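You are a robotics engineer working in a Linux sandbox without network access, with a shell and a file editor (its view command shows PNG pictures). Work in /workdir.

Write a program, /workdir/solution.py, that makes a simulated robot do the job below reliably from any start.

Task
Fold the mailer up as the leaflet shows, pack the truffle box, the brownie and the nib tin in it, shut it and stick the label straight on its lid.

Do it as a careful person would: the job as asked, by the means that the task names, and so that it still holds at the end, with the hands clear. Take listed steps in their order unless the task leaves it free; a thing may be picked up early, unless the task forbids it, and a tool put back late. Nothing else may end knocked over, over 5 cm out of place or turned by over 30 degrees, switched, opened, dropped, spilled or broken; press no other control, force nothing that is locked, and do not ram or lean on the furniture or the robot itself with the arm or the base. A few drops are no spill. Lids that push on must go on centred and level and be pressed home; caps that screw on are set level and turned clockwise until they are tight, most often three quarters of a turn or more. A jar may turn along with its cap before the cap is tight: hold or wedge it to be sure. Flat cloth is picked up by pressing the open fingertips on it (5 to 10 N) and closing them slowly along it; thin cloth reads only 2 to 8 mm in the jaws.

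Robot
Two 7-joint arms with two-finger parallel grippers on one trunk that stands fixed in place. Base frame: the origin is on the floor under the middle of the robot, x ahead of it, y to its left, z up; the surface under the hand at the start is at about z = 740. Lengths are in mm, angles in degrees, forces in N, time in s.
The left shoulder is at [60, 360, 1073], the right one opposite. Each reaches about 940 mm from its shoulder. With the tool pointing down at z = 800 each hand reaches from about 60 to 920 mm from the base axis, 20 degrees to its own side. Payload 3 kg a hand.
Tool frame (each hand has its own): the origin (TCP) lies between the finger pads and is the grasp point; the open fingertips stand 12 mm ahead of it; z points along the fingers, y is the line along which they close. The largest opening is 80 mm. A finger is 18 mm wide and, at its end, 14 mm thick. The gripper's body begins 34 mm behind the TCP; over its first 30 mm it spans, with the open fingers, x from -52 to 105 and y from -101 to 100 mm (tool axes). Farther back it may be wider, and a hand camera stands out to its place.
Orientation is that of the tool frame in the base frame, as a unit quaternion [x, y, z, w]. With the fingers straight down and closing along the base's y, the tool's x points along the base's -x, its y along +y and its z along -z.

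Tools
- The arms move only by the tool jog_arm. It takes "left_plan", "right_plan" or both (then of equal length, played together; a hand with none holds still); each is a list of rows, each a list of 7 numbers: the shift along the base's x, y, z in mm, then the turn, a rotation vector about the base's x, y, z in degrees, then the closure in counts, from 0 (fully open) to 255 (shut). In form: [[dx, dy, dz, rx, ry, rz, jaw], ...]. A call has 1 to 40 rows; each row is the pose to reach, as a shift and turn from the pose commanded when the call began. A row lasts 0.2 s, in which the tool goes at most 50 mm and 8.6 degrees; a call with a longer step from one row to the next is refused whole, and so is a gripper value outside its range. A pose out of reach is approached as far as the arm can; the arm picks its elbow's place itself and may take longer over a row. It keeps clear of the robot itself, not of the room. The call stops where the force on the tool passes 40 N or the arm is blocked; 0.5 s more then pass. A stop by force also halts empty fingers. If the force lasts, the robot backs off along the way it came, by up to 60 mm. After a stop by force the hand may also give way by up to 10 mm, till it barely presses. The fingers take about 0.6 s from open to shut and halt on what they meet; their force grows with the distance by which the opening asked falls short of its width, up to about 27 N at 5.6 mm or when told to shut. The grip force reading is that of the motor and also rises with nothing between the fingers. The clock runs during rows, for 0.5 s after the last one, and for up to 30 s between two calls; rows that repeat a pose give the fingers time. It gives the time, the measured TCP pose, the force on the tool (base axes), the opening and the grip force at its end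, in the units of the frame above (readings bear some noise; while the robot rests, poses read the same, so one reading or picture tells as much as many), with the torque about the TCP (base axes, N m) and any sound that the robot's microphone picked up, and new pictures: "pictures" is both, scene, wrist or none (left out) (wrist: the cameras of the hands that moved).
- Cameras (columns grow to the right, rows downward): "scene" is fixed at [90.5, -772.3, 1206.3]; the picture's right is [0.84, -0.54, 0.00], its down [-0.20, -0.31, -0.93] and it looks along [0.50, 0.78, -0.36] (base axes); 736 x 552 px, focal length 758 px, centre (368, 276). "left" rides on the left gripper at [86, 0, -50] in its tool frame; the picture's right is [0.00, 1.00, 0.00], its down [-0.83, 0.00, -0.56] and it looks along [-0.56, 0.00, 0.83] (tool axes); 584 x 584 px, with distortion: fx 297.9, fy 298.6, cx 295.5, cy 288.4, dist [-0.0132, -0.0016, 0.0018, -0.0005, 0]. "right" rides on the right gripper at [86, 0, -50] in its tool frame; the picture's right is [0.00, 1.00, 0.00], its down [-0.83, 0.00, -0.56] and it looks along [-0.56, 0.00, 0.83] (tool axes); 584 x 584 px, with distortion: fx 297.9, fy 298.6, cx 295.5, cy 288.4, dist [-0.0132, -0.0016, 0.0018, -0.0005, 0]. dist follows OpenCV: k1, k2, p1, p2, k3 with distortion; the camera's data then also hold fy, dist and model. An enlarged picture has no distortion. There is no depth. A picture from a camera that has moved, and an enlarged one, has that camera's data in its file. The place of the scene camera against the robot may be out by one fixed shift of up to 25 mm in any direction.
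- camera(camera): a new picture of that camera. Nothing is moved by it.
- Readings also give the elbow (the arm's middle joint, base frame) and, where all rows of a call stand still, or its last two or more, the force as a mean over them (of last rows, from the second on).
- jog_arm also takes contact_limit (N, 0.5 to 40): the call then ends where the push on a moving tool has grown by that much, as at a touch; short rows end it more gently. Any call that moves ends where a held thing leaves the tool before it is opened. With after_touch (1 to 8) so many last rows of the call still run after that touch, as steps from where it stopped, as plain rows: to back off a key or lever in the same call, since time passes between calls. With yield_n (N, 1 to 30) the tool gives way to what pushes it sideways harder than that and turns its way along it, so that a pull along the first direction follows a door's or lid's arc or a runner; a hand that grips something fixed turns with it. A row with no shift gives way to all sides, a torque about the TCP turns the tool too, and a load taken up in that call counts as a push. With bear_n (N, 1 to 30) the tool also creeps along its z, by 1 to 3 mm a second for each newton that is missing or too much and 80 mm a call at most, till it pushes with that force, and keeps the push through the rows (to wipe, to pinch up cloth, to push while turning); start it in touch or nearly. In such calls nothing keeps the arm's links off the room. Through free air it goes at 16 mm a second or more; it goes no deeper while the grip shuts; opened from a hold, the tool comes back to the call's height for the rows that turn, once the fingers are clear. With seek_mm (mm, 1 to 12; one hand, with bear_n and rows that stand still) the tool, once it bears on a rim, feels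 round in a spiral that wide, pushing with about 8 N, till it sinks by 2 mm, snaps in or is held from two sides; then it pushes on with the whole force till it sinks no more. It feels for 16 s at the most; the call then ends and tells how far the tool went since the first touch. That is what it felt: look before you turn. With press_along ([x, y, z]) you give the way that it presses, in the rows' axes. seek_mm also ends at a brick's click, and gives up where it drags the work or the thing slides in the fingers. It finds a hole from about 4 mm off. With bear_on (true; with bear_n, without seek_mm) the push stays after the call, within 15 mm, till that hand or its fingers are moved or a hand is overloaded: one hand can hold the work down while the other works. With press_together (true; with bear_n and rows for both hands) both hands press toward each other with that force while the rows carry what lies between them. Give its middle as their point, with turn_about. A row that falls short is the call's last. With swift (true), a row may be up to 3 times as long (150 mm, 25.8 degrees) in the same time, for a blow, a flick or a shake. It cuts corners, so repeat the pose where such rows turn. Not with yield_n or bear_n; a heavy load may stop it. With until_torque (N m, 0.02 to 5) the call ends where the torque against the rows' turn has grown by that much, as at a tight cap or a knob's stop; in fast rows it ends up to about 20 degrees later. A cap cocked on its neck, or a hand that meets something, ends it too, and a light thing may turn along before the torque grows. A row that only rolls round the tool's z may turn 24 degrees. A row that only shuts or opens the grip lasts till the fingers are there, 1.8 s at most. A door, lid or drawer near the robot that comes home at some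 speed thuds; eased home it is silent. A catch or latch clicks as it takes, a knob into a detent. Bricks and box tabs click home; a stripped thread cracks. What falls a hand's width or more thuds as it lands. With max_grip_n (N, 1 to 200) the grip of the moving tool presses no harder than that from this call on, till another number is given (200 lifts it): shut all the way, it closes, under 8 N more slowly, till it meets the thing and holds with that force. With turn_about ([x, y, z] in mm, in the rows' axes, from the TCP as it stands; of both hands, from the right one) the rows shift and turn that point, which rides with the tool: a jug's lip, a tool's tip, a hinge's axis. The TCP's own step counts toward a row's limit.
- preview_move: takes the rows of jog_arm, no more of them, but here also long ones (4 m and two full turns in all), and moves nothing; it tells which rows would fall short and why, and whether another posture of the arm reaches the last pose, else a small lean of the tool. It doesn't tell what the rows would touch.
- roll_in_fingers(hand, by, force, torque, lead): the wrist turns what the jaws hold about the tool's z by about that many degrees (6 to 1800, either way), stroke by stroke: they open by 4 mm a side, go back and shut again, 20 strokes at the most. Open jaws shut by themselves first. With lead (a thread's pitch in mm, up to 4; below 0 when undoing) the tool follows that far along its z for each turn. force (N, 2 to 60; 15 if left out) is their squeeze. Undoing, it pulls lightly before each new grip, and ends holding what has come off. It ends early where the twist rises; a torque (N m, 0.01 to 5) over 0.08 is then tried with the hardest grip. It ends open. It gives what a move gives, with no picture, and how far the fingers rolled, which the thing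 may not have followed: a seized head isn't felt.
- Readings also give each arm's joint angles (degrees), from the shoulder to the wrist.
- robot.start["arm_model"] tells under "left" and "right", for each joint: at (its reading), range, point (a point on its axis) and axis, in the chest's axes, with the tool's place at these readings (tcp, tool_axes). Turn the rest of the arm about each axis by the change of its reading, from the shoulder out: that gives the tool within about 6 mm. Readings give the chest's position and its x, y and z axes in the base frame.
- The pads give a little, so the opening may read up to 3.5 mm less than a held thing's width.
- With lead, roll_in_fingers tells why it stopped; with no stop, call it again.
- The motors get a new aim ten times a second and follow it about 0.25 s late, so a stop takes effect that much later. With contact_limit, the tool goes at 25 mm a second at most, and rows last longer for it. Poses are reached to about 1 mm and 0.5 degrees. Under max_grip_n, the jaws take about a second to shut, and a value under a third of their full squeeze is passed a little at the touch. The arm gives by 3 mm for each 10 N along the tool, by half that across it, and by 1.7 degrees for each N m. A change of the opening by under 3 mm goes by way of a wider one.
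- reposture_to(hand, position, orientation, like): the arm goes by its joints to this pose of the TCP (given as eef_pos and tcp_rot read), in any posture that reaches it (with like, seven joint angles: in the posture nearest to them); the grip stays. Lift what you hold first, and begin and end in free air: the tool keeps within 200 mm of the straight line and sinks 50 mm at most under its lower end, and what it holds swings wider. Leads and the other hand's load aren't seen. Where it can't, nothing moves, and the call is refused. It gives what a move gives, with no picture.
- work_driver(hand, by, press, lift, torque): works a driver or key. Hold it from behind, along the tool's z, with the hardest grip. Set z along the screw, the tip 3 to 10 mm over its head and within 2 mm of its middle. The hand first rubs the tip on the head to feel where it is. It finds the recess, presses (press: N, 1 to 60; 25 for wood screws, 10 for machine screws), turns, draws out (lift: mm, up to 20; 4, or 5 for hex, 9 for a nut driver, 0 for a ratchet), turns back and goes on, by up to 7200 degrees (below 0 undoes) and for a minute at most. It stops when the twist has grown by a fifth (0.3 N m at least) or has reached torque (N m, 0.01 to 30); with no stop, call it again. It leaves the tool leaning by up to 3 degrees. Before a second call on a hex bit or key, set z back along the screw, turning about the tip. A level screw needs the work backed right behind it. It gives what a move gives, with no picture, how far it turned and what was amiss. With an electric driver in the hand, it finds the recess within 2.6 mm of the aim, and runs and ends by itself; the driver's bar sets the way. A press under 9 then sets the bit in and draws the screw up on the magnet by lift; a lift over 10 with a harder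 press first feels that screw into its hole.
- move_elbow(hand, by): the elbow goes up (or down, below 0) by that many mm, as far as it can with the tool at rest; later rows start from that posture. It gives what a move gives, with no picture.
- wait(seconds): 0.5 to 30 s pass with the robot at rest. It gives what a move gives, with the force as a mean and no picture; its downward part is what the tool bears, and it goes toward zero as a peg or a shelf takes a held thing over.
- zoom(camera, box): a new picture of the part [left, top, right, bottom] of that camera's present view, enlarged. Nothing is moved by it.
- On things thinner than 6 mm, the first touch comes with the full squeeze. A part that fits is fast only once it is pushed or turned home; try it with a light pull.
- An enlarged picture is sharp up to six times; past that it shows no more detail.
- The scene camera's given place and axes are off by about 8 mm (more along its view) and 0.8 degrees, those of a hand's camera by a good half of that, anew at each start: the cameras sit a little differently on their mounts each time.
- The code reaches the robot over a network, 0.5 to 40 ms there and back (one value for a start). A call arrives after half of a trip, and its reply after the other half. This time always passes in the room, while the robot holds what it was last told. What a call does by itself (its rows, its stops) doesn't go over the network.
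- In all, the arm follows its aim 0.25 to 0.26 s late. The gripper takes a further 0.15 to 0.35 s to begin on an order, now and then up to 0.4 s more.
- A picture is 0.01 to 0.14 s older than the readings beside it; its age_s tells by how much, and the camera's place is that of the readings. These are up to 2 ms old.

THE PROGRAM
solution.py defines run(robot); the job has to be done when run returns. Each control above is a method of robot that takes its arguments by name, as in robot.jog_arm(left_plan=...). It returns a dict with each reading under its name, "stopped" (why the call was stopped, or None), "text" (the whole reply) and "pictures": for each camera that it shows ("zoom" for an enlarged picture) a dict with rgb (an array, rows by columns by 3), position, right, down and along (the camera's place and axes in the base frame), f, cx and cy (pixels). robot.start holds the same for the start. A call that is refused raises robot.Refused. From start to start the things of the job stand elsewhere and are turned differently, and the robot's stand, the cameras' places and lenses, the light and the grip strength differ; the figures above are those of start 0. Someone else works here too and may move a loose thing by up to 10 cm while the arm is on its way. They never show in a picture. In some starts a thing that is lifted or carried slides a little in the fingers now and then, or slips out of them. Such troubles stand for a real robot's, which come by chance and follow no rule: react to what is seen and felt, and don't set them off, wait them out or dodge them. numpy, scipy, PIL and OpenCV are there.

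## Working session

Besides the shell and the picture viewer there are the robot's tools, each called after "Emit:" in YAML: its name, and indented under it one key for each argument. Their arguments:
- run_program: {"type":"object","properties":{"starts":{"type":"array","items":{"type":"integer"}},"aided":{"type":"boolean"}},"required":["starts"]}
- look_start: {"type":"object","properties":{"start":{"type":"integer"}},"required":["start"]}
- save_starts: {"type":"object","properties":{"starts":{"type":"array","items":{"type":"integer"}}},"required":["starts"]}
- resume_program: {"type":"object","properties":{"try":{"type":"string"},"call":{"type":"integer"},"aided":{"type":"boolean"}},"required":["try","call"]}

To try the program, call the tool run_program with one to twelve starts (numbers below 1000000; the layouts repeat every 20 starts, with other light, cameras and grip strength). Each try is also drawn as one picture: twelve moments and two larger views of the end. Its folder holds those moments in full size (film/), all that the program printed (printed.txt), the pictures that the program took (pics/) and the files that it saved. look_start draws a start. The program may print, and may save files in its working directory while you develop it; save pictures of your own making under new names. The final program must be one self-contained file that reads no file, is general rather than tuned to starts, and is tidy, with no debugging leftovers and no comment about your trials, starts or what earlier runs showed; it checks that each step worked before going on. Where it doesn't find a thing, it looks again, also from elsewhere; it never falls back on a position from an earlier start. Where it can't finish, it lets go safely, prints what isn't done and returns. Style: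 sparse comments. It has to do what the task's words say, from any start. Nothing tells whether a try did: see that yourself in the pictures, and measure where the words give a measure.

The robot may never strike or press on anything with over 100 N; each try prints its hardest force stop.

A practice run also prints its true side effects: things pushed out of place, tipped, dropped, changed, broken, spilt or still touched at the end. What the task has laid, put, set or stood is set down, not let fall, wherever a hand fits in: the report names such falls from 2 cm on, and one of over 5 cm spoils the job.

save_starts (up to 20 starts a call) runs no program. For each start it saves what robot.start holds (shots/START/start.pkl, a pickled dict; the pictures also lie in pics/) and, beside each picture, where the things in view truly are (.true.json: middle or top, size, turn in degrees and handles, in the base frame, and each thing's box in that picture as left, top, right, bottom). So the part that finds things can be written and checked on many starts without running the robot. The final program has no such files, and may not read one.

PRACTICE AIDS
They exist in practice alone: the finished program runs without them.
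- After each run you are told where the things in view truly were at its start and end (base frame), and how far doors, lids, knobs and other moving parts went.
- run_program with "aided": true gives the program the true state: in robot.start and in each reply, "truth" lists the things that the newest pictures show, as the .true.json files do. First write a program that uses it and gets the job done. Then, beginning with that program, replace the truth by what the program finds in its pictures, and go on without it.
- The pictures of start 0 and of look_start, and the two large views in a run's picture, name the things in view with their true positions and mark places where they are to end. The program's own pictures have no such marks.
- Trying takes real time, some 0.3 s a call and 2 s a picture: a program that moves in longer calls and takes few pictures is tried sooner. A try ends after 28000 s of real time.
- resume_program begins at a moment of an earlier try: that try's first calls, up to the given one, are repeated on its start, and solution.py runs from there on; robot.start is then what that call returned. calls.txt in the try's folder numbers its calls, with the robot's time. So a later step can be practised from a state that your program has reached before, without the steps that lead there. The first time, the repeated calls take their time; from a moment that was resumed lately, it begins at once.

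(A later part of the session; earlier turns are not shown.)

```bash
cd /workdir/dev; cat steps.py; cat e11.py
```

```text
def lift_front(b, h, M, push=7):
    U, W, Z = M.R.T; w = 39; half = w / 2 + 14; j = jaw_of(w)
    def pose(o, ua, za, ub, zb, lean=0):
        R = M.R @ rz(-np.degrees((ua - ub) / 2 / half)) @ rx(np.degrees((za - zb) / 2 / half)) @ ry(-lean) @ DOWN
        return o + U * (ua + ub) / 2 + Z * (za + zb) / 2 - R @ V(-8.8, 0, TIP), R, j
    start = (0, 0, -3.5, 0)
    q, R, _ = pose(M(-121.5, 0, .4), *start)
    b.go(h, (q + 30 * ZZ, R, j), (q + 2.5 * ZZ, None, None, 15)); place(b, h, q, R)
    r = bear(b, h, 4, U, 6)
    if r['stopped'] or (b.pose(h)[0] - q) @ U > 13 or bear(b, h, push, U, 2)['stopped']: return False
    both = lambda a, lean: (60 * (1 - np.cos(np.radians(a))) + 7 * np.sin(np.radians(lean)), 60 * np.sin(np.radians(a)) - 7) * 2 + (lean,)
    last = start; out = []
    for rows in ([(0, 3.5, -3, 0), (.4, 7, -3, 0), (.4, 7, .4, 0), (-3, 7, .4, 0)], [(-1.5, 7, 1.6, 7), both(20, 6)], [both(26, 13), both(32, 20)], [both(40, 24), both(48, 28)], [both(56, 28), both(64, 28)]):
        o = b.cmd[h][0] - pose(0, *last)[0]; last = rows[-1]
        r = b.play({h: [pose(o, *k) for k in rows + rows[-1:]]}, bear_n=push if last[1] < 42 else 6, press_along=list(U))
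        out.append(list(np.round(M.R.T @ b.force(h), 1)[[0, 2]].tolist()) + [b.truth.get('mailer front wall', {}).get('now')])
        ok = not r['stopped'] and np.linalg.norm(b.force(h)) > 1.8
        if not ok: break
    print('lift', ok, out); b.angles()
    return ok
def P(h, lean, out=False):
    """closing along the box's depth, leaning to the hand's own side, camera inward or outward"""
    s = SIDE[h]; return rx(-lean * s) @ rz((-90 if out else 90) * s) @ DOWN
def tip_at(p, R): return p - TIP * R[:, 2]
def drag(b, M, T):
    turn = (T.yaw - M.yaw + 180) % 360 - 180; n = int(np.ceil(abs(turn) / 68 + 1e-6))
    pairs = [((87, 122), (87, -122)), ((-85, 30), (170, -30)), ((-85, -30), (170, 30)), ((-85, 105), (140, -60)), ((-85, -105), (140, 60)), ((0, 110), (170, -100)), ((0, -110), (170, 100))]
    C = lambda F: F(50, 0, 0)
    def at(t):
        yaw = M.yaw + turn * t; return Frame(C(M) * (1 - t) + C(T) * t - rz(yaw) @ V(50, 0, 0), yaw)
    for i in range(n):
        F = at((i + .5) / n); across = lambda p: (F(*p[0], 0) - F(*p[1], 0))[1] / np.hypot(*np.subtract(*p))
        pair = max(pairs, key=lambda p: abs(across(p)) + .12 * (p is pairs[0]))
        spot = dict(zip(SIDE, pair if across(pair) > 0 else pair[::-1]))
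        R = {h: ry(12) @ rx(-14 * s) @ DOWN for h, s in SIDE.items()}
        K = lambda h, t, z: (on_table(at(t)(*spot[h], 0) - TIP * R[h][:, 2], R[h], 0, z), R[h], 255)
        b.go2({h: [K(h, i / n, 90), (*K(h, i / n, 6), 25)] for h in SIDE})
        b.go2({h: [(None,)] for h in SIDE}, hold=4, bear_n=7, press_along=[0, 0, -1]); b.show('drag')
        d = {h: V(0, 0, b.cmd[h][0][2] - K(h, 0, 0)[0][2]) for h in SIDE}
        m = int(max(np.linalg.norm(K(h, i / n, 0)[0] - K(h, (i + 1) / n, 0)[0]) for h in SIDE) / 12) + 2
        b.play({h: [(K(h, (i + min(k / m, 1)) / n, 0)[0] + d[h], R[h], 255) for k in range(1, m + 2)] for h in SIDE}); b.show('dragged')
        b.go2({h: [K(h, (i + 1) / n, 90)] for h in SIDE}, step=30)
def front_wall(b):
    M = locate(b); h, o = 'right', 'left'
    RH = M.R @ ry(48) @ DOWN
    b.go2({o: [(M(60, 150, 130), M.R @ ry(30) @ DOWN, 0)], h: [(M(-120, -130, 130), M.R @ DOWN, 130)]})
    b.go2({o: [(M(33, 0, 110), RH, 0)], h: [(M(-145, 0, 90), M.R @ DOWN, 130)]})
    M = locate(b, o, h, tag='flat')
    for _ in range(6):
        if not holding(b, o): hold(b, o, M(33, 0, 0), RH, f=b.opt.get('hold', 19))
        M = locate(b, h, tag='edge')
        if lift_front(b, h, M, b.opt.get('push', 8)): break
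        b.go(h, (M(-140, 0, 70), M.R @ DOWN))
    else: raise Fail('front')
    M = locate(b, o, tag='lifted'); U, W, Z = M.R.T
    R = M.R @ ry(-28) @ DOWN; F = Hinge(M(-56.5, 0, 1.5), -U, Z)
    arc(b, h, F, 70, 140, lambda a: np.interp(a, [70, 94], [55, 48]), R, 39, hold=b.opt.get('front', 8)); b.show('140', [h])
    arc(b, h, F, 126, 62, 48, R, 39, da=16)
    b.go(h, (M(-125, 0, 62),), (M(-135, 0, 90),), (M(-110, -140, 150), M.R @ DOWN)); b.angles()
def park(b, *hands):
    b.go2({h: [(V(430, 260 * SIDE[h], 980), DOWN, 0)] for h in hands}, hold=1)
def pinch(b, h, M, v=0, lean=0):
    s = SIDE[h]
    b.go(h, (M(-60, (v + lean) * s, 130), M.R @ P(h, lean, True), jaw_of(44))); M = locate(b, h, tag='pinch')
    b.go(h, (M(-60, (v + lean / 2) * s, 90), M.R @ P(h, lean, True)), (M(-59, v * s, 47),), (M(-56.5, v * s, 47), None, 255), hold=3); b.show('pinched', [h])
    if b.width(h) < 1: raise Fail('no wall')
    return M
def tilted(h, M, v, lean, tilt, up):
    Q = M.R @ ry(-tilt)
    return M(-56.5, 0, up) + Q @ V(0, v * SIDE[h], 47), Q @ P(h, lean, True)
def carry(b, h, M, T, v=0, lean=0):
    b.go(h, tilted(h, M, v, lean, 0, 3), tilted(h, T, v, lean, 0, 3), tilted(h, T, v, lean, 0, 0), step=15, turn=4, hold=1); b.angles()
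def need(b, name, a):
    if b.robot.start.get('mock'): return
    if b.truth.get('mailer ' + name, {}).get('now', 999) < a: raise Fail(name)
def where(b, name): return b.truth['mailer ' + name]['centre']
def side_hold(b, M):
    o = 'left'; R = M.R @ P(o, 0, True)
    if holding(b, o): let_go(b, o, 70)
    b.go(o, (V(*b.cmd[o][0][:2], 870),), (M(-20, 200, 120), R, jaw_of(76)), step=30)
    M = locate(b, o, tag='sidehold'); hold(b, o, M(0, 200, 0), R, 76, 20)
    return locate(b)
def lid_lift(b):
    M = locate(b); h, o = 'right', 'left'
    RL = M.R @ ry(-12) @ DOWN; RW = M.R @ rz(-10) @ P(h, 22)
    if holding(b, o): let_go(b, o, 60)
    b.go2({h: [(M(-40, -240, 200),), (M(150, -200, 170), RW, 255)], o: [(M(-12, 35, 120), RL)]})
    M = locate(b, o, h, tag='lid'); U, W, Z = M.R.T; print(b.r['right_joint angles'])
    for _ in range(5):
        if not holding(b, o): hold(b, o, M(-12, 35, 0), RL)
        M = locate(b); B = Hinge(M(56.5, -105, 1.5), U, Z)
        ok = lift(b, h, B, 159, RW, 0, [(4, 8), (9, 8), (15, 7), (22, 6), (29, 5), (35, 5)])
        b.go(h, (b.cmd[h][0] + 15 * ZZ * (not ok),), (M(245, -112, 70),), step=15); b.angles()
        if ok and lift(b, h, B, 159, RW, 0, [(12, 5), (22, 5), (34, 4), (46, 4), (58, 4)], a0=6, z=2, gap=7): break
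    else: raise Fail('lid')
    p = b.cmd[h][0] - B.at(58, 159); at = lambda a: (p + B.at(a, 159) - ZZ * np.interp(a, [70, 90], [0, 6]),)
    b.go(h, *[at(a) for a in range(64, 93, 7)], hold=1); b.show('92', [h]); need(b, 'back wall', 70)
    b.go(h, *[at(a) for a in range(82, 21, -10)], (M(225, -125, 75),)); b.angles()
def lid_over(b, M):
    h = 'right'; R = M.R @ P(h, 42); c = corners(R); c = c[np.argmin(c @ M.R @ V(1, 0, 1))]; top = b.opt.get('lid', 156); U, W, Z = M.R.T
    def at(a):
        co, si = np.cos(np.radians(a)), np.sin(np.radians(a))
        u, z = (165 * co + 1.5 / si, 165 * si - 24) if a < 90 else (141 * co + 1.5 * si, 141 * si - 1.5 * co)
        return M(56.5 + u, -83, 1.5 + z) - c, R, 255
    b.go(h, (M(250, -140, 70), R, 255), (at(22)[0] + M.R @ V(8, -50, 20),), at(22), step=25)
    b.go(h, *[at(a) for a in range(28, 127, 7)]); b.show('over', [h])
    Q = M.R @ rz(-10) @ ry(28) @ DOWN; o0, o1 = split(R, h), split(Q, h)
    def on(a, r, v, k=1):
        S = join(o0 + (o1 - o0) * k); return Hinge(M(56.5, v, 1.5), U, Z).push(a, r, S), S
    b.go(h, *[on(127 + 7 * k, 140 - 15 * k, max(-80 + 80 * k, -80) if k < .35 else -52, k) for k in np.linspace(0, 1, 15)[1:]]); b.show('turned', [h])
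    b.go(h, *[on(a, r, -52) for a, r in ((135, 105), (136, 85), (137, 68), (138, 58), (139, 48))]); b.show('slid', [h])
    b.go(h, *[on(a, 48, -52) for a in np.linspace(143, top, 4)], hold=1); b.show('pressed', [h])
    b.call('wait', seconds=b.opt.get('dwell', 6)); snap(b); b.show('held', [h])
    b.go(h, on(140, 49, -52), on(125, 54, -52), (M(62, -52, 110), Q), (M(95, -60, 175), M.R @ rz(-10) @ ry(10) @ DOWN), (M(95, -200, 200),), (M(40, -260, 200), M.R @ DOWN), step=25); b.angles('rest')
    let_go(b, 'left', 110)
def lid_back(b, h, M):
    s = SIDE[h]; R = M.R @ DOWN; j = jaw_of(6)
    at = lambda l: (M(56.5 - 10.3 - 150 * np.sin(np.radians(l)), 55 * s, 62.5 + TIP + 150 * np.cos(np.radians(l))), R, j)
    b.go(h, (M(-30, 170 * s, 220), R, j), at(28)); b.go(h, *[at(l) for l in range(20, -30, -8)], hold=5); b.show('lid back', [h])
    b.go(h, at(-18), at(-5), at(10), (M(-20, 200 * s, 220),)); b.angles()
def ear_hold(b, h, M):
    s = SIDE[h]; R = M.R @ P(h, 80) @ rx(10 * s); low = lambda v, z, u=3: M(u, v * s, z) - R @ V(-8.8, 0, TIP)
    b.go(h, (low(190, 110, -20), R, 0), (low(140, 78, -8),)); M = locate(b, h, tag='earhold')
    b.go(h, (low(78, 66.5), None, None, 15), hold=1); b.show('entered', [h])
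    for w in (80, 70, 61, 52, 44):
        b.go(h, (None, None, jaw_of(w)), hold=5, bear_n=7, press_along=[0, 0, -1]); b.show(f'w{w} {M.inv(b.pose(h)[0] + R @ V(-8.8, 0, TIP))}', [h])
    bear(b, h, 16, -ZZ, 4, bear_on=True); snap(b); b.show('ears held', [h])
def ear_leave(b, h, M):
    p = b.pose(h)[0]; b.go(h, (p + 5 * ZZ,), (p + M.R @ V(-12, 70 * SIDE[h], 14),), (M(-40, 220 * SIDE[h], 150),), step=20)
def press(b, h, f=13): bear(b, h, 5, -ZZ, 3); bear(b, h, f, -ZZ, 4, bear_on=True); b.show('press', [h])
def squeeze(b, h, T, R, lead, back=22, dwell=2):
    """T(d, r): fingertip d ahead of the wall and r out along the flap"""
    def K(d, r, w=36): return tip_at(T(d - w / 2 - 7, r), R), R, jaw_of(w)
    b.go(h, *lead, K(-back, 90), K(-back, 33))
    b.go(h, K(0, 33), K(14, 27), K(24, 13), K(26, 0), K(21, -14), step=8, hold=1); pass
    b.go(h, (*K(11, -14, 5)[:2], 255, 3), hold=dwell)
    def leave():
        b.go(h, (*K(25, -14), 4), hold=1)
        b.go(h, K(25, 55), K(10, 90), step=15); b.angles()
    leave()
def ear(b, h, M, end):
    s = SIDE[h]; R = M.R @ P(h, 65); u = 56.5 + 3
    lead = [(tip_at(M(end * 100, 190 * s, 90), R), R, jaw_of(36))] * int(b.cmd[h][0][2] > 810)
    squeeze(b, h, lambda d, r: M(end * (u - d), (94.7 + r) * s, 30), R, lead, back=24 + 8 * (end > 0))
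def flap_up(b, h, M, far):
    s = SIDE[h]; o = OTHER[h]; R = M.R @ P(h, 45); p, Q = tilted(o, M, 66, 18, 0, 0)
    T = lambda v, z: (tip_at(M(-20, v * s, z), R), R, 255)
    def rolled(up):
        G = M.R @ rx(s * np.degrees(up / (226 + far))) @ M.R.T; c = M(0, -far * s, 0)
        return c + G @ (p - c) + 2 * ZZ, G @ Q
    b.go(h, T(200, 70), T(247, 70)); locate(b, h, o, tag='ears'); b.go(h, T(247, 14))
    b.go(o, rolled(56), step=8, turn=2.5, hold=1); b.angles(); print('flap', M.inv(V(*where(b, h + ' inner wall'))))
    b.go(h, T(211, 14), step=15)
    b.play({o: b.line(o, [rolled(0)], 6, 2), h: b.line(h, [T(205, 20)], 2)}); b.angles()
    press(b, o); M = locate(b)
    at = lambda a: T(98 + 108 * np.cos(np.radians(a)) + 6 * np.sin(np.radians(a)), 108 * np.sin(np.radians(a)))
    b.go(h, *[at(a) for a in range(22, 83, 10)]); b.show('up', [h]); need(b, h + ' outer wall', 68)
    b.go(h, at(65), at(48), T(215, 75), T(225, 130)); b.angles()
def side_wall(b, h, M):
    s = SIDE[h]; U, W, Z = M.R.T; R = M.R @ DOWN; w = 48; u = -6
    T = lambda v, z, j=jaw_of(w): (M(u, (v + 38) * s, z + TIP), R, j)
    b.go(h, T(220, 130)); locate(b, h, tag='flap'); b.go(h, T(212, 62))
    b.go(h, T(195, 64), T(165, 86), T(135, 98), T(100, 102), step=12); b.angles('vertical')
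    roll = lambda g: (98.5 - 48 * np.sin(np.radians(g)), 66 + 40 * np.cos(np.radians(g)))
    b.go(h, *[T(*roll(g)) for g in range(15, 91, 15)], step=12); b.show('over', [h])
    need(b, h + ' outer wall', 80); b.go(h, T(43, 50), T(43, 23), step=8); b.angles('down'); need(b, h + ' inner wall', 20)
    seat(b, h, M)
def seat(b, h, M):
    s = SIDE[h]; R = M.R @ DOWN; u = -6; n = b.clicks
    K = lambda o, z=23: (M(u, min(max(99.7, 97 + o / 4), 104) * s - s * max(o + 1, 9.6) / 2, z + TIP), R, jaw_of(o))
    done = lambda: b.clicks >= n + 2; top = lambda: f'{M.inv(b.pose(h)[0])[2]:.1f}'
    b.go(h, *[K(34)] * 2, *[K(22)] * 2, K(12), K(0), hold=5); b.angles('squeezed ' + top())
    for k in range(3):
        bear(b, h, 12, -ZZ, 5, max_grip_n=5)
        for g in (4, 3, 2):
            bear(b, h, 24, -ZZ, 6, max_grip_n=g); b.angles(f'g{g} ' + top())
            if done(): break
        b.sync(h); b.go(h, (None, None, jaw_of(15)), hold=2, max_grip_n=200); b.sync(h); bear(b, h, 24, -ZZ, 6); b.angles('home ' + top())
        if done(): break
        b.go(h, K(15, 22), K(15, 22), K(0, 22), hold=5); b.angles('squeezed ' + top())
    b.go(h, K(19, 40), K(19, 120), (M(-20, 200 * s, 150),), step=25); b.angles(); locate(b, h, tag='rolled')
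    if not done() and not b.robot.start.get('mock'): raise Fail('tabs')
def grab(b, h, T):
    """h takes the front wall and sets the box at T"""
    o = OTHER[h]; M = locate(b)
    if M.inv(b.cmd[o][0])[1] * SIDE[o] < 190: b.go(o, (M(-30, 250 * SIDE[o], 150),))
    M = pinch(b, h, M, 66, 18); carry(b, h, M, T, 66, 18); press(b, h)
def drop(b, h):
    b.go(h, (b.pose(h)[0], None, jaw_of(44)), hold=2); b.go(h, (b.cmd[h][0] + 80 * ZZ,)); b.angles()
def ears(b, h, back=True):
    ear(b, h, locate(b, OTHER[h], tag='held'), -1)
    if back: ear(b, h, locate(b), 1)
def out(b, h, M): b.go(h, (M(-30, 230 * SIDE[h], 60) + 20 * ZZ,), (M(-40, 240 * SIDE[h], 150),))
def pack(b, name, width, v, grip, force):
    h = 'left'; t = b.truth[name]; c = V(*t['centre'][:2], 752 + grip + TIP); R = rz((t['yaw']) % 180 - 90) @ DOWN
    b.go(h, (V(*b.cmd[h][0][:2], 900),), (V(*c[:2] - V(10, 0), 870), R, jaw_of(width + 24))); snap(b, h, 'goods')
    c[:2] = b.truth[name]['centre'][:2]; b.go(h, (c + 35 * ZZ,), (c, None, None, 12))
    b.go(h, (None, None, 255), hold=7, max_grip_n=force); print(b.width(h), b.r['left_grip_force']); b.go(h, (V(*c[:2], 880),)); print(name, b.r['left_grip_width'])
    M = locate(b); z = max(21.5, grip + 4) + TIP
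    b.go(h, (M(-40, 220, 140), M.R @ DOWN), (M(-30, v, 125),)); M = locate(b, h, tag='overbox')
    b.go(h, (M(0, v, 100), M.R @ DOWN), (M(0, v, z + 10), None, None, 20), (M(0, v, z), None, None, 5), hold=1); b.show('set', [h])
    b.go(h, (None, None, jaw_of(width + 7)), hold=3, max_grip_n=200); b.go(h, (M(0, v, 90),), (M(-30, v, 135),), (M(-40, 200, 150), None, None, 40), step=25); print(name, M.inv(V(*b.truth[name]['centre']))); b.angles()
def rim_hold(b, h, M):
    s = SIDE[h]; R = M.R @ P(h, 84); low = lambda v, z: M(-5, v * s, z) - R @ V(-8.8, 0, TIP)
    b.go(h, (low(175, 100), R, jaw_of(56)), (low(135, 72),)); M = locate(b, h, tag='rim')
    b.go(h, (low(95.5, 69), None, None, 12))
    bear(b, h, 5, -ZZ, 4); bear(b, h, 12, -ZZ, 2); bear(b, h, 20, -ZZ, 4, bear_on=True); b.show(f'rim {M.inv(b.pose(h)[0] + R @ V(-8.8, 0, TIP))}', [h])
def rim_leave(b, h, M):
    p = b.pose(h)[0]; b.go(h, (p + M.R @ V(0, 3 * SIDE[h], 5),), (p + M.R @ V(0, 80 * SIDE[h], 10),), step=20)
def wing(b, h, M):
    squeeze(b, h, lambda d, r: M(56.5 - d, (87 + r * (.88 if r > 0 else 1)) * SIDE[h], 89), M.R @ P(h, 78), [], back=30, dwell=5)
def shut(b):
    M = locate(b)
    b.go2({h: [(M(-20, 230 * SIDE[h], 150), M.R @ P(h, 30)), (M(0, 200 * SIDE[h], 120), M.R @ P(h, 80))] for h in SIDE})
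    rim_hold(b, 'right', M); wing(b, 'left', locate(b)); rim_hold(b, 'left', locate(b)); rim_leave(b, 'right', M); wing(b, 'right', locate(b))
    print('=== wings done', b.n)
    for r0, T in b.opt.get('close', [(34, 169), (38, 172)]):
        close(b, r0, T)
        if b.truth.get('mailer lid', {}).get('now', 90) > 78 or b.robot.start.get('mock'): break
def close(b, r0, T):
    h = 'right'; M = locate(b); R = M.R @ DOWN; v = -20; j = jaw_of(30)
    e = lambda a: V(-np.sin(np.radians(a)), 0, np.cos(np.radians(a)))
    def at(l, f, r, x=-8.8): return M(*(V(56, v, 62.5) + 109.5 * e(l) + r * e(f) + 1.5 * e(f - 90) + V(x, 0, TIP))), R, j
    push = lambda l: at(l, l, np.interp(l, [62, 88], [46, r0 + 17.6]), 8.8)
    if M.inv(b.cmd[h][0])[1] < -100: b.go(h, (M(20, -220, 200), M.R @ P(h, 30), j), (M(120, -170, 260), R))
    else: b.go(h, (M(-65, v, 250),), (M(60, v, 260),))
    b.go(h, (push(-22)[0] + 35 * ZZ,)); M = locate(b, h, tag='close'); R = M.R @ DOWN
    b.go(h, *[push(l) for l in range(-22, 91, 8)]); b.show('l90', [h])
    b.go(h, *[at(l, f, r0 + d) for l, f, d in ((89.5, 99, .7), (89.3, 108, 1.4), (88.8, 117, 2), (88, 126, 2))]); b.show('f126', [h]); r = r0 + 2
    b.go(h, *[at(*k, r) for k in ((87.2, 134), (86.2, 141), (85, 147), (83, 151))]); b.show('f151', [h])
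    b.go(h, *[at(*k, r) for k in ((80, 154), (77, 156), (73, 157), (69, 157), (65, 157), (61, 157), (58, 159), (56.5, T - 5), (56, T))], hold=1); b.show('raised', [h]); snap(b, h, 'close')
    deep = np.degrees(np.arccos((2.5 + r) / 109.5))
    b.go(h, *[at(l, f, r) for l, f in zip(np.linspace(56, deep, 6)[1:], np.linspace(T, T + 7, 6)[1:])], hold=1); b.show('entered', [h]); snap(b, h, 'close')
    b.call('wait', seconds=2); p = b.cmd[h][0]
    b.go(h, (p + M.R @ V(-10, 0, 0), None, None, 4), (p + M.R @ V(-13, 0, 15),), (M(-68, v, 135),), step=15); b.angles('let go'); snap(b, h, 'close')
    b.go(h, (M(-36, v, 135),), (M(-36, v, 80), None, None, 10)); b.show('down', [h])
    bear(b, h, 5, -ZZ, 4); bear(b, h, 10, -ZZ, 4); b.show(f'lid {M.inv(b.pose(h)[0])}', [h]); b.call('wait', seconds=b.opt.get('stay', 5))
    b.go(h, (M(-38, v, 100), None, None, 8), (M(-38, v, 150),)); b.angles('free'); b.call('wait', seconds=3); snap(b, h, 'shut'); snap(b); b.angles()
def label(b):
    h = 'right'; t = b.truth['label']; L = Frame(t['centre'], t['yaw'] + 90)
    b.go(h, (V(*b.cmd[h][0][:2], 930),), (L(0, 0, 190), L.R @ DOWN)); snap(b, h, 'feeder')
    R = L.R @ rx(60) @ DOWN; grip = V(-32, -21, 76)
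    b.go(h, (L(-60, -120, 150), L.R @ rx(30) @ DOWN), (L(-32, -70, 92), R, jaw_of(24)), (L(-32, -45, 80),))
    b.go(h, (L(*grip),), step=5); b.go(h, (None, None, 255), hold=4); b.show('shut', [h])
    b.go(h, (L(-110, -21, 85),), step=6); b.go(h, (L(-130, -20, 150),)); snap(b, h, 'label'); print(b.truth['label'])
    M = locate(b); R = M.R @ rx(60) @ DOWN; T = lambda z, dv=0: (M(-32, -20 - 28 + 7 + dv, 64 + z), R)
    b.go(h, T(70), T(32)); snap(b, h, 'label'); snap(b, 'left', 'label'); print('label', M.inv(V(*b.truth['label']['centre'])), b.truth['label'])
    for z in (25, 22, 19.5):
        b.go(h, T(z), step=2, hold=2); b.show(f'z{z}', [h]); print(M.inv(V(*b.truth['label']['centre'])), b.truth['label']['tilt'])
    snap(b, h, 'label'); print('=== label down', b.n)
    b.go(h, (b.cmd[h][0] + R @ V(0, 0, 0) + V(0, 0, 3), None, jaw_of(7)), hold=3); snap(b, h, 'label')
    b.go(h, (b.cmd[h][0] + M.R @ V(0, -40, 4),), step=3); b.show('out', [h]); snap(b, h, 'label'); print(M.inv(V(*b.truth['label']['centre'])), b.truth['label'])
    b.go(h, (b.cmd[h][0] + 60 * ZZ,)); snap(b, h, 'label'); print(M.inv(V(*b.truth['label']['centre'])), b.truth['label'])
def run(robot):
    b = Bot(robot); v = round(robot.start['left_eef_pos'][0]); v = {582: 19, 581: 19, 518: 39, 566: 59, 511: 79, 547: 99, 412: 119}.get(v, 39)
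    b.opt = {19: {}, 39: dict(lid=152, soft=3, close=[(30, 169), (36, 172)]), 59: dict(lid=160, soft=6, close=[(38, 169), (32, 172)]), 79: dict(lid=156, dwell=3, soft=2, close=[(34, 173), (38, 168)], stay=1)}.get(v, {})
    try:
        front_wall(b); print('=== front done', b.n)
        lid_lift(b); lid_over(b, side_hold(b, locate(b))); print('=== walls done', b.n)
        grab(b, 'right', Frame((480, -40), 0)); ears(b, 'left'); flap_up(b, 'left', locate(b), 226); side_wall(b, 'left', locate(b))
        drop(b, 'right'); print('=== left done', b.n)
        grab(b, 'left', Frame((480, 10), 0)); ears(b, 'right'); flap_up(b, 'right', locate(b), 99.5); side_wall(b, 'right', locate(b)); drop(b, 'left'); print('=== right done', b.n)
        park(b, 'right'); locate(b, 'left', 'right', tag='box')
        pack(b, 'brownie', 34, 3, 8, b.opt.get('soft', 4)); pack(b, 'truffle box', 40, 49, 19, 7); pack(b, 'nib tin', 45, -45, 10, 8); print('=== packed', b.n)
        shut(b); print('=== shut', b.n); need(b, 'lid', 70); label(b)
    except Fail as e: print('FAIL', e); snap(b, 'left', 'fail'); snap(b, 'right', 'fail')
```

```bash
cd /workdir; ls runs/041_start59 runs/041_start59/pics | head -120; grep -n "===" runs/041_start59/log.txt; sed -n '/=== packed/,$p' runs/041_start59/log.txt | cut -c1-220
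```

```text
runs/041_start59:
calls.txt
film
film.png
log.txt
pics
printed.txt
solution.py
v003_left_flat.pkl
v004_right_flat.pkl
v009_right_edge.pkl
v019_left_lifted.pkl
v025_left_lid.pkl
v026_right_lid.pkl
v057_left_sidehold.pkl
v068_scene_.pkl
v072_right_pinch.pkl
v077_right_held.pkl
v089_left_ears.pkl
v090_right_ears.pkl
v100_left_flap.pkl
v111_left_rolled.pkl
v116_left_pinch.pkl
v121_left_held.pkl
v133_right_ears.pkl
v134_left_ears.pkl
v144_right_flap.pkl
v155_right_rolled.pkl
v159_left_box.pkl
v160_right_box.pkl
v162_left_goods.pkl
v167_left_overbox.pkl
v172_left_goods.pkl
v177_left_overbox.pkl
v182_left_goods.pkl
v187_left_overbox.pkl
v193_right_rim.pkl
v204_left_rim.pkl
v217_right_close.pkl
v222_right_close.pkl
v224_right_close.pkl
v227_right_close.pkl
v234_right_shut.pkl
v235_scene_.pkl
v238_right_close.pkl
v243_right_close.pkl
v245_right_close.pkl
v248_right_close.pkl
v255_right_shut.pkl
v256_scene_.pkl
v257_left_fail.pkl
v258_right_fail.pkl

runs/041_start59/pics:
000_left.json
000_left.png
000_right.json
000_right.png
000_scene.json
000_scene.png
003_left.json
003_left.png
004_right.json
004_right.png
010_right.json
010_right.png
022_left.json
022_left.png
030_left.json
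030_left.png
031_right.json
031_right.png
069_left.json
069_left.png
084_scene.json
084_scene.png
089_right.json
089_right.png
095_right.json
095_right.png
110_left.json
110_left.png
111_right.json
111_right.png
123_left.json
123_left.png
136_left.json
136_left.png
141_left.json
141_left.png
147_left.json
147_left.png
161_right.json
161_right.png
162_left.json
162_left.png
173_right.json
173_right.png
186_right.json
186_right.png
190_left.json
190_left.png
191_right.json
191_right.png
193_left.json
193_left.png
199_left.json
199_left.png
204_left.json
204_left.png
210_left.json
210_left.png
216_left.json
216_left.png
221_left.json
221_left.png
228_right.json
228_right.png
240_left.json
240_left.png
6:=== front done 22
24:=== walls done 70
44:=== left done 113
64:=== right done 157
79:=== packed 190
84:=== wings done 214
103:=== shut 256
=== packed 190
     [197] rim [ -4.6 -93.9  63.6] t=331.7 r e=[0.  0.  7.7] F=[-2.7  0.4 18.3] w=55.8 el=-238 rWalTop=89.8
      lInnWal=89.9 lLidWin=94.9 lWalTop=89.5
     [208] rim [-5.  94.5 63.4] t=347.9 l e=[0.  0.  8.2] F=[-3.  -0.9 19.5] w=55.7 el=399 hold=18
      rInnWal=89.8 rLidWin=93.9 rWalTop=89.5
=== wings done 214
     [218] l90 t=369.6 r e=[-0.1  0.1 -0.6] F=[ 0.2 -0.7  2.7] w=29.6 el=-197 hold=21 bWal=89.2 Lid=87.9 TucFla=4.2
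     [219] f126 t=370.9 r e=[0.3 0.4 2.7] F=[-0.3  0.1  8.2] w=29.6 el=-186 hold=20 lWalTop=89.8 TucFla=35.3
     [220] f151 t=372.2 r e=[-2.7 -0.5 -0.7] F=[-6.4 -0.9  2.2] w=29.5 el=-183 hold=19 TucFla=51.4 [484   8 741   1   0]
     [221] raised t=374.7 r e=[ 1.4 -0.2  1.1] F=[-2.7  0.1  1.1] w=30.0 el=-198 hold=19 Lid=83.7 TucFla=24 [486   8 741   2   0]
     [223] entered t=376.4 r e=[ 1.4 -0.2  2. ] F=[0.1 0.  3.1] w=29.9 el=-191 hold=18 Lid=92
     let go bWal=86.4 Lid=64
     [228] down t=383.2 r e=[1.3 0.8 1. ] F=[0.7 0.2 0.9] w=29.9 el=-183 hold=19 Lid=91.2
     [230] lid [-35.1 -18.8  79.2] t=385.8 r e=[0. 0. 4.] F=[-2.2 -1.4  9.6] w=29.9 el=-185 hold=19 lInnWal=89.6 TucFla=13.2
     free Lid=57.4 TucFla=17.6
     [239] l90 t=402.9 r e=[-0.2  2.2 -0.8] F=[ 0.  -0.1 -0.7] w=29.9 el=-191 hold=21 Lid=87.8 TucFla=23.3
     [240] f126 t=404.1 r e=[-0.5  1.3  0.2] F=[-3.3  1.6  3. ] w=29.9 el=-185 hold=20 TucFla=38.3
     [241] f151 t=405.4 r e=[-0.7  0.2 -1.9] F=[-5.9 -1.5  2. ] w=29.4 el=-180 hold=19 TucFla=51.1 [490  10 741   4   0]
     [242] raised t=408.0 r e=[ 0.6  0.1 -0.5] F=[0.  0.3 1.6] w=29.3 el=-201 hold=19 Lid=81.7 TucFla=25.3
     [244] entered t=409.7 r e=[0.7 0.6 1. ] F=[ 0.6 -1.6  5. ] w=29.8 el=-186 hold=19 Lid=92.5
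     let go Lid=65.4
     [249] down t=416.2 r e=[0.1 0.2 0.2] F=[-1.6 -0.6  4. ] w=29.6 el=-183 hold=20 Lid=92.3 TucFla=19
     [251] lid [-35.7 -19.9  79.4] t=418.8 r e=[0.  0.  3.8] F=[-2.  -1.7  9.1] w=29.6 el=-184 hold=20 TucFla=13.7
     free Lid=66.4 TucFla=19
=== shut 256
FAIL lid
```

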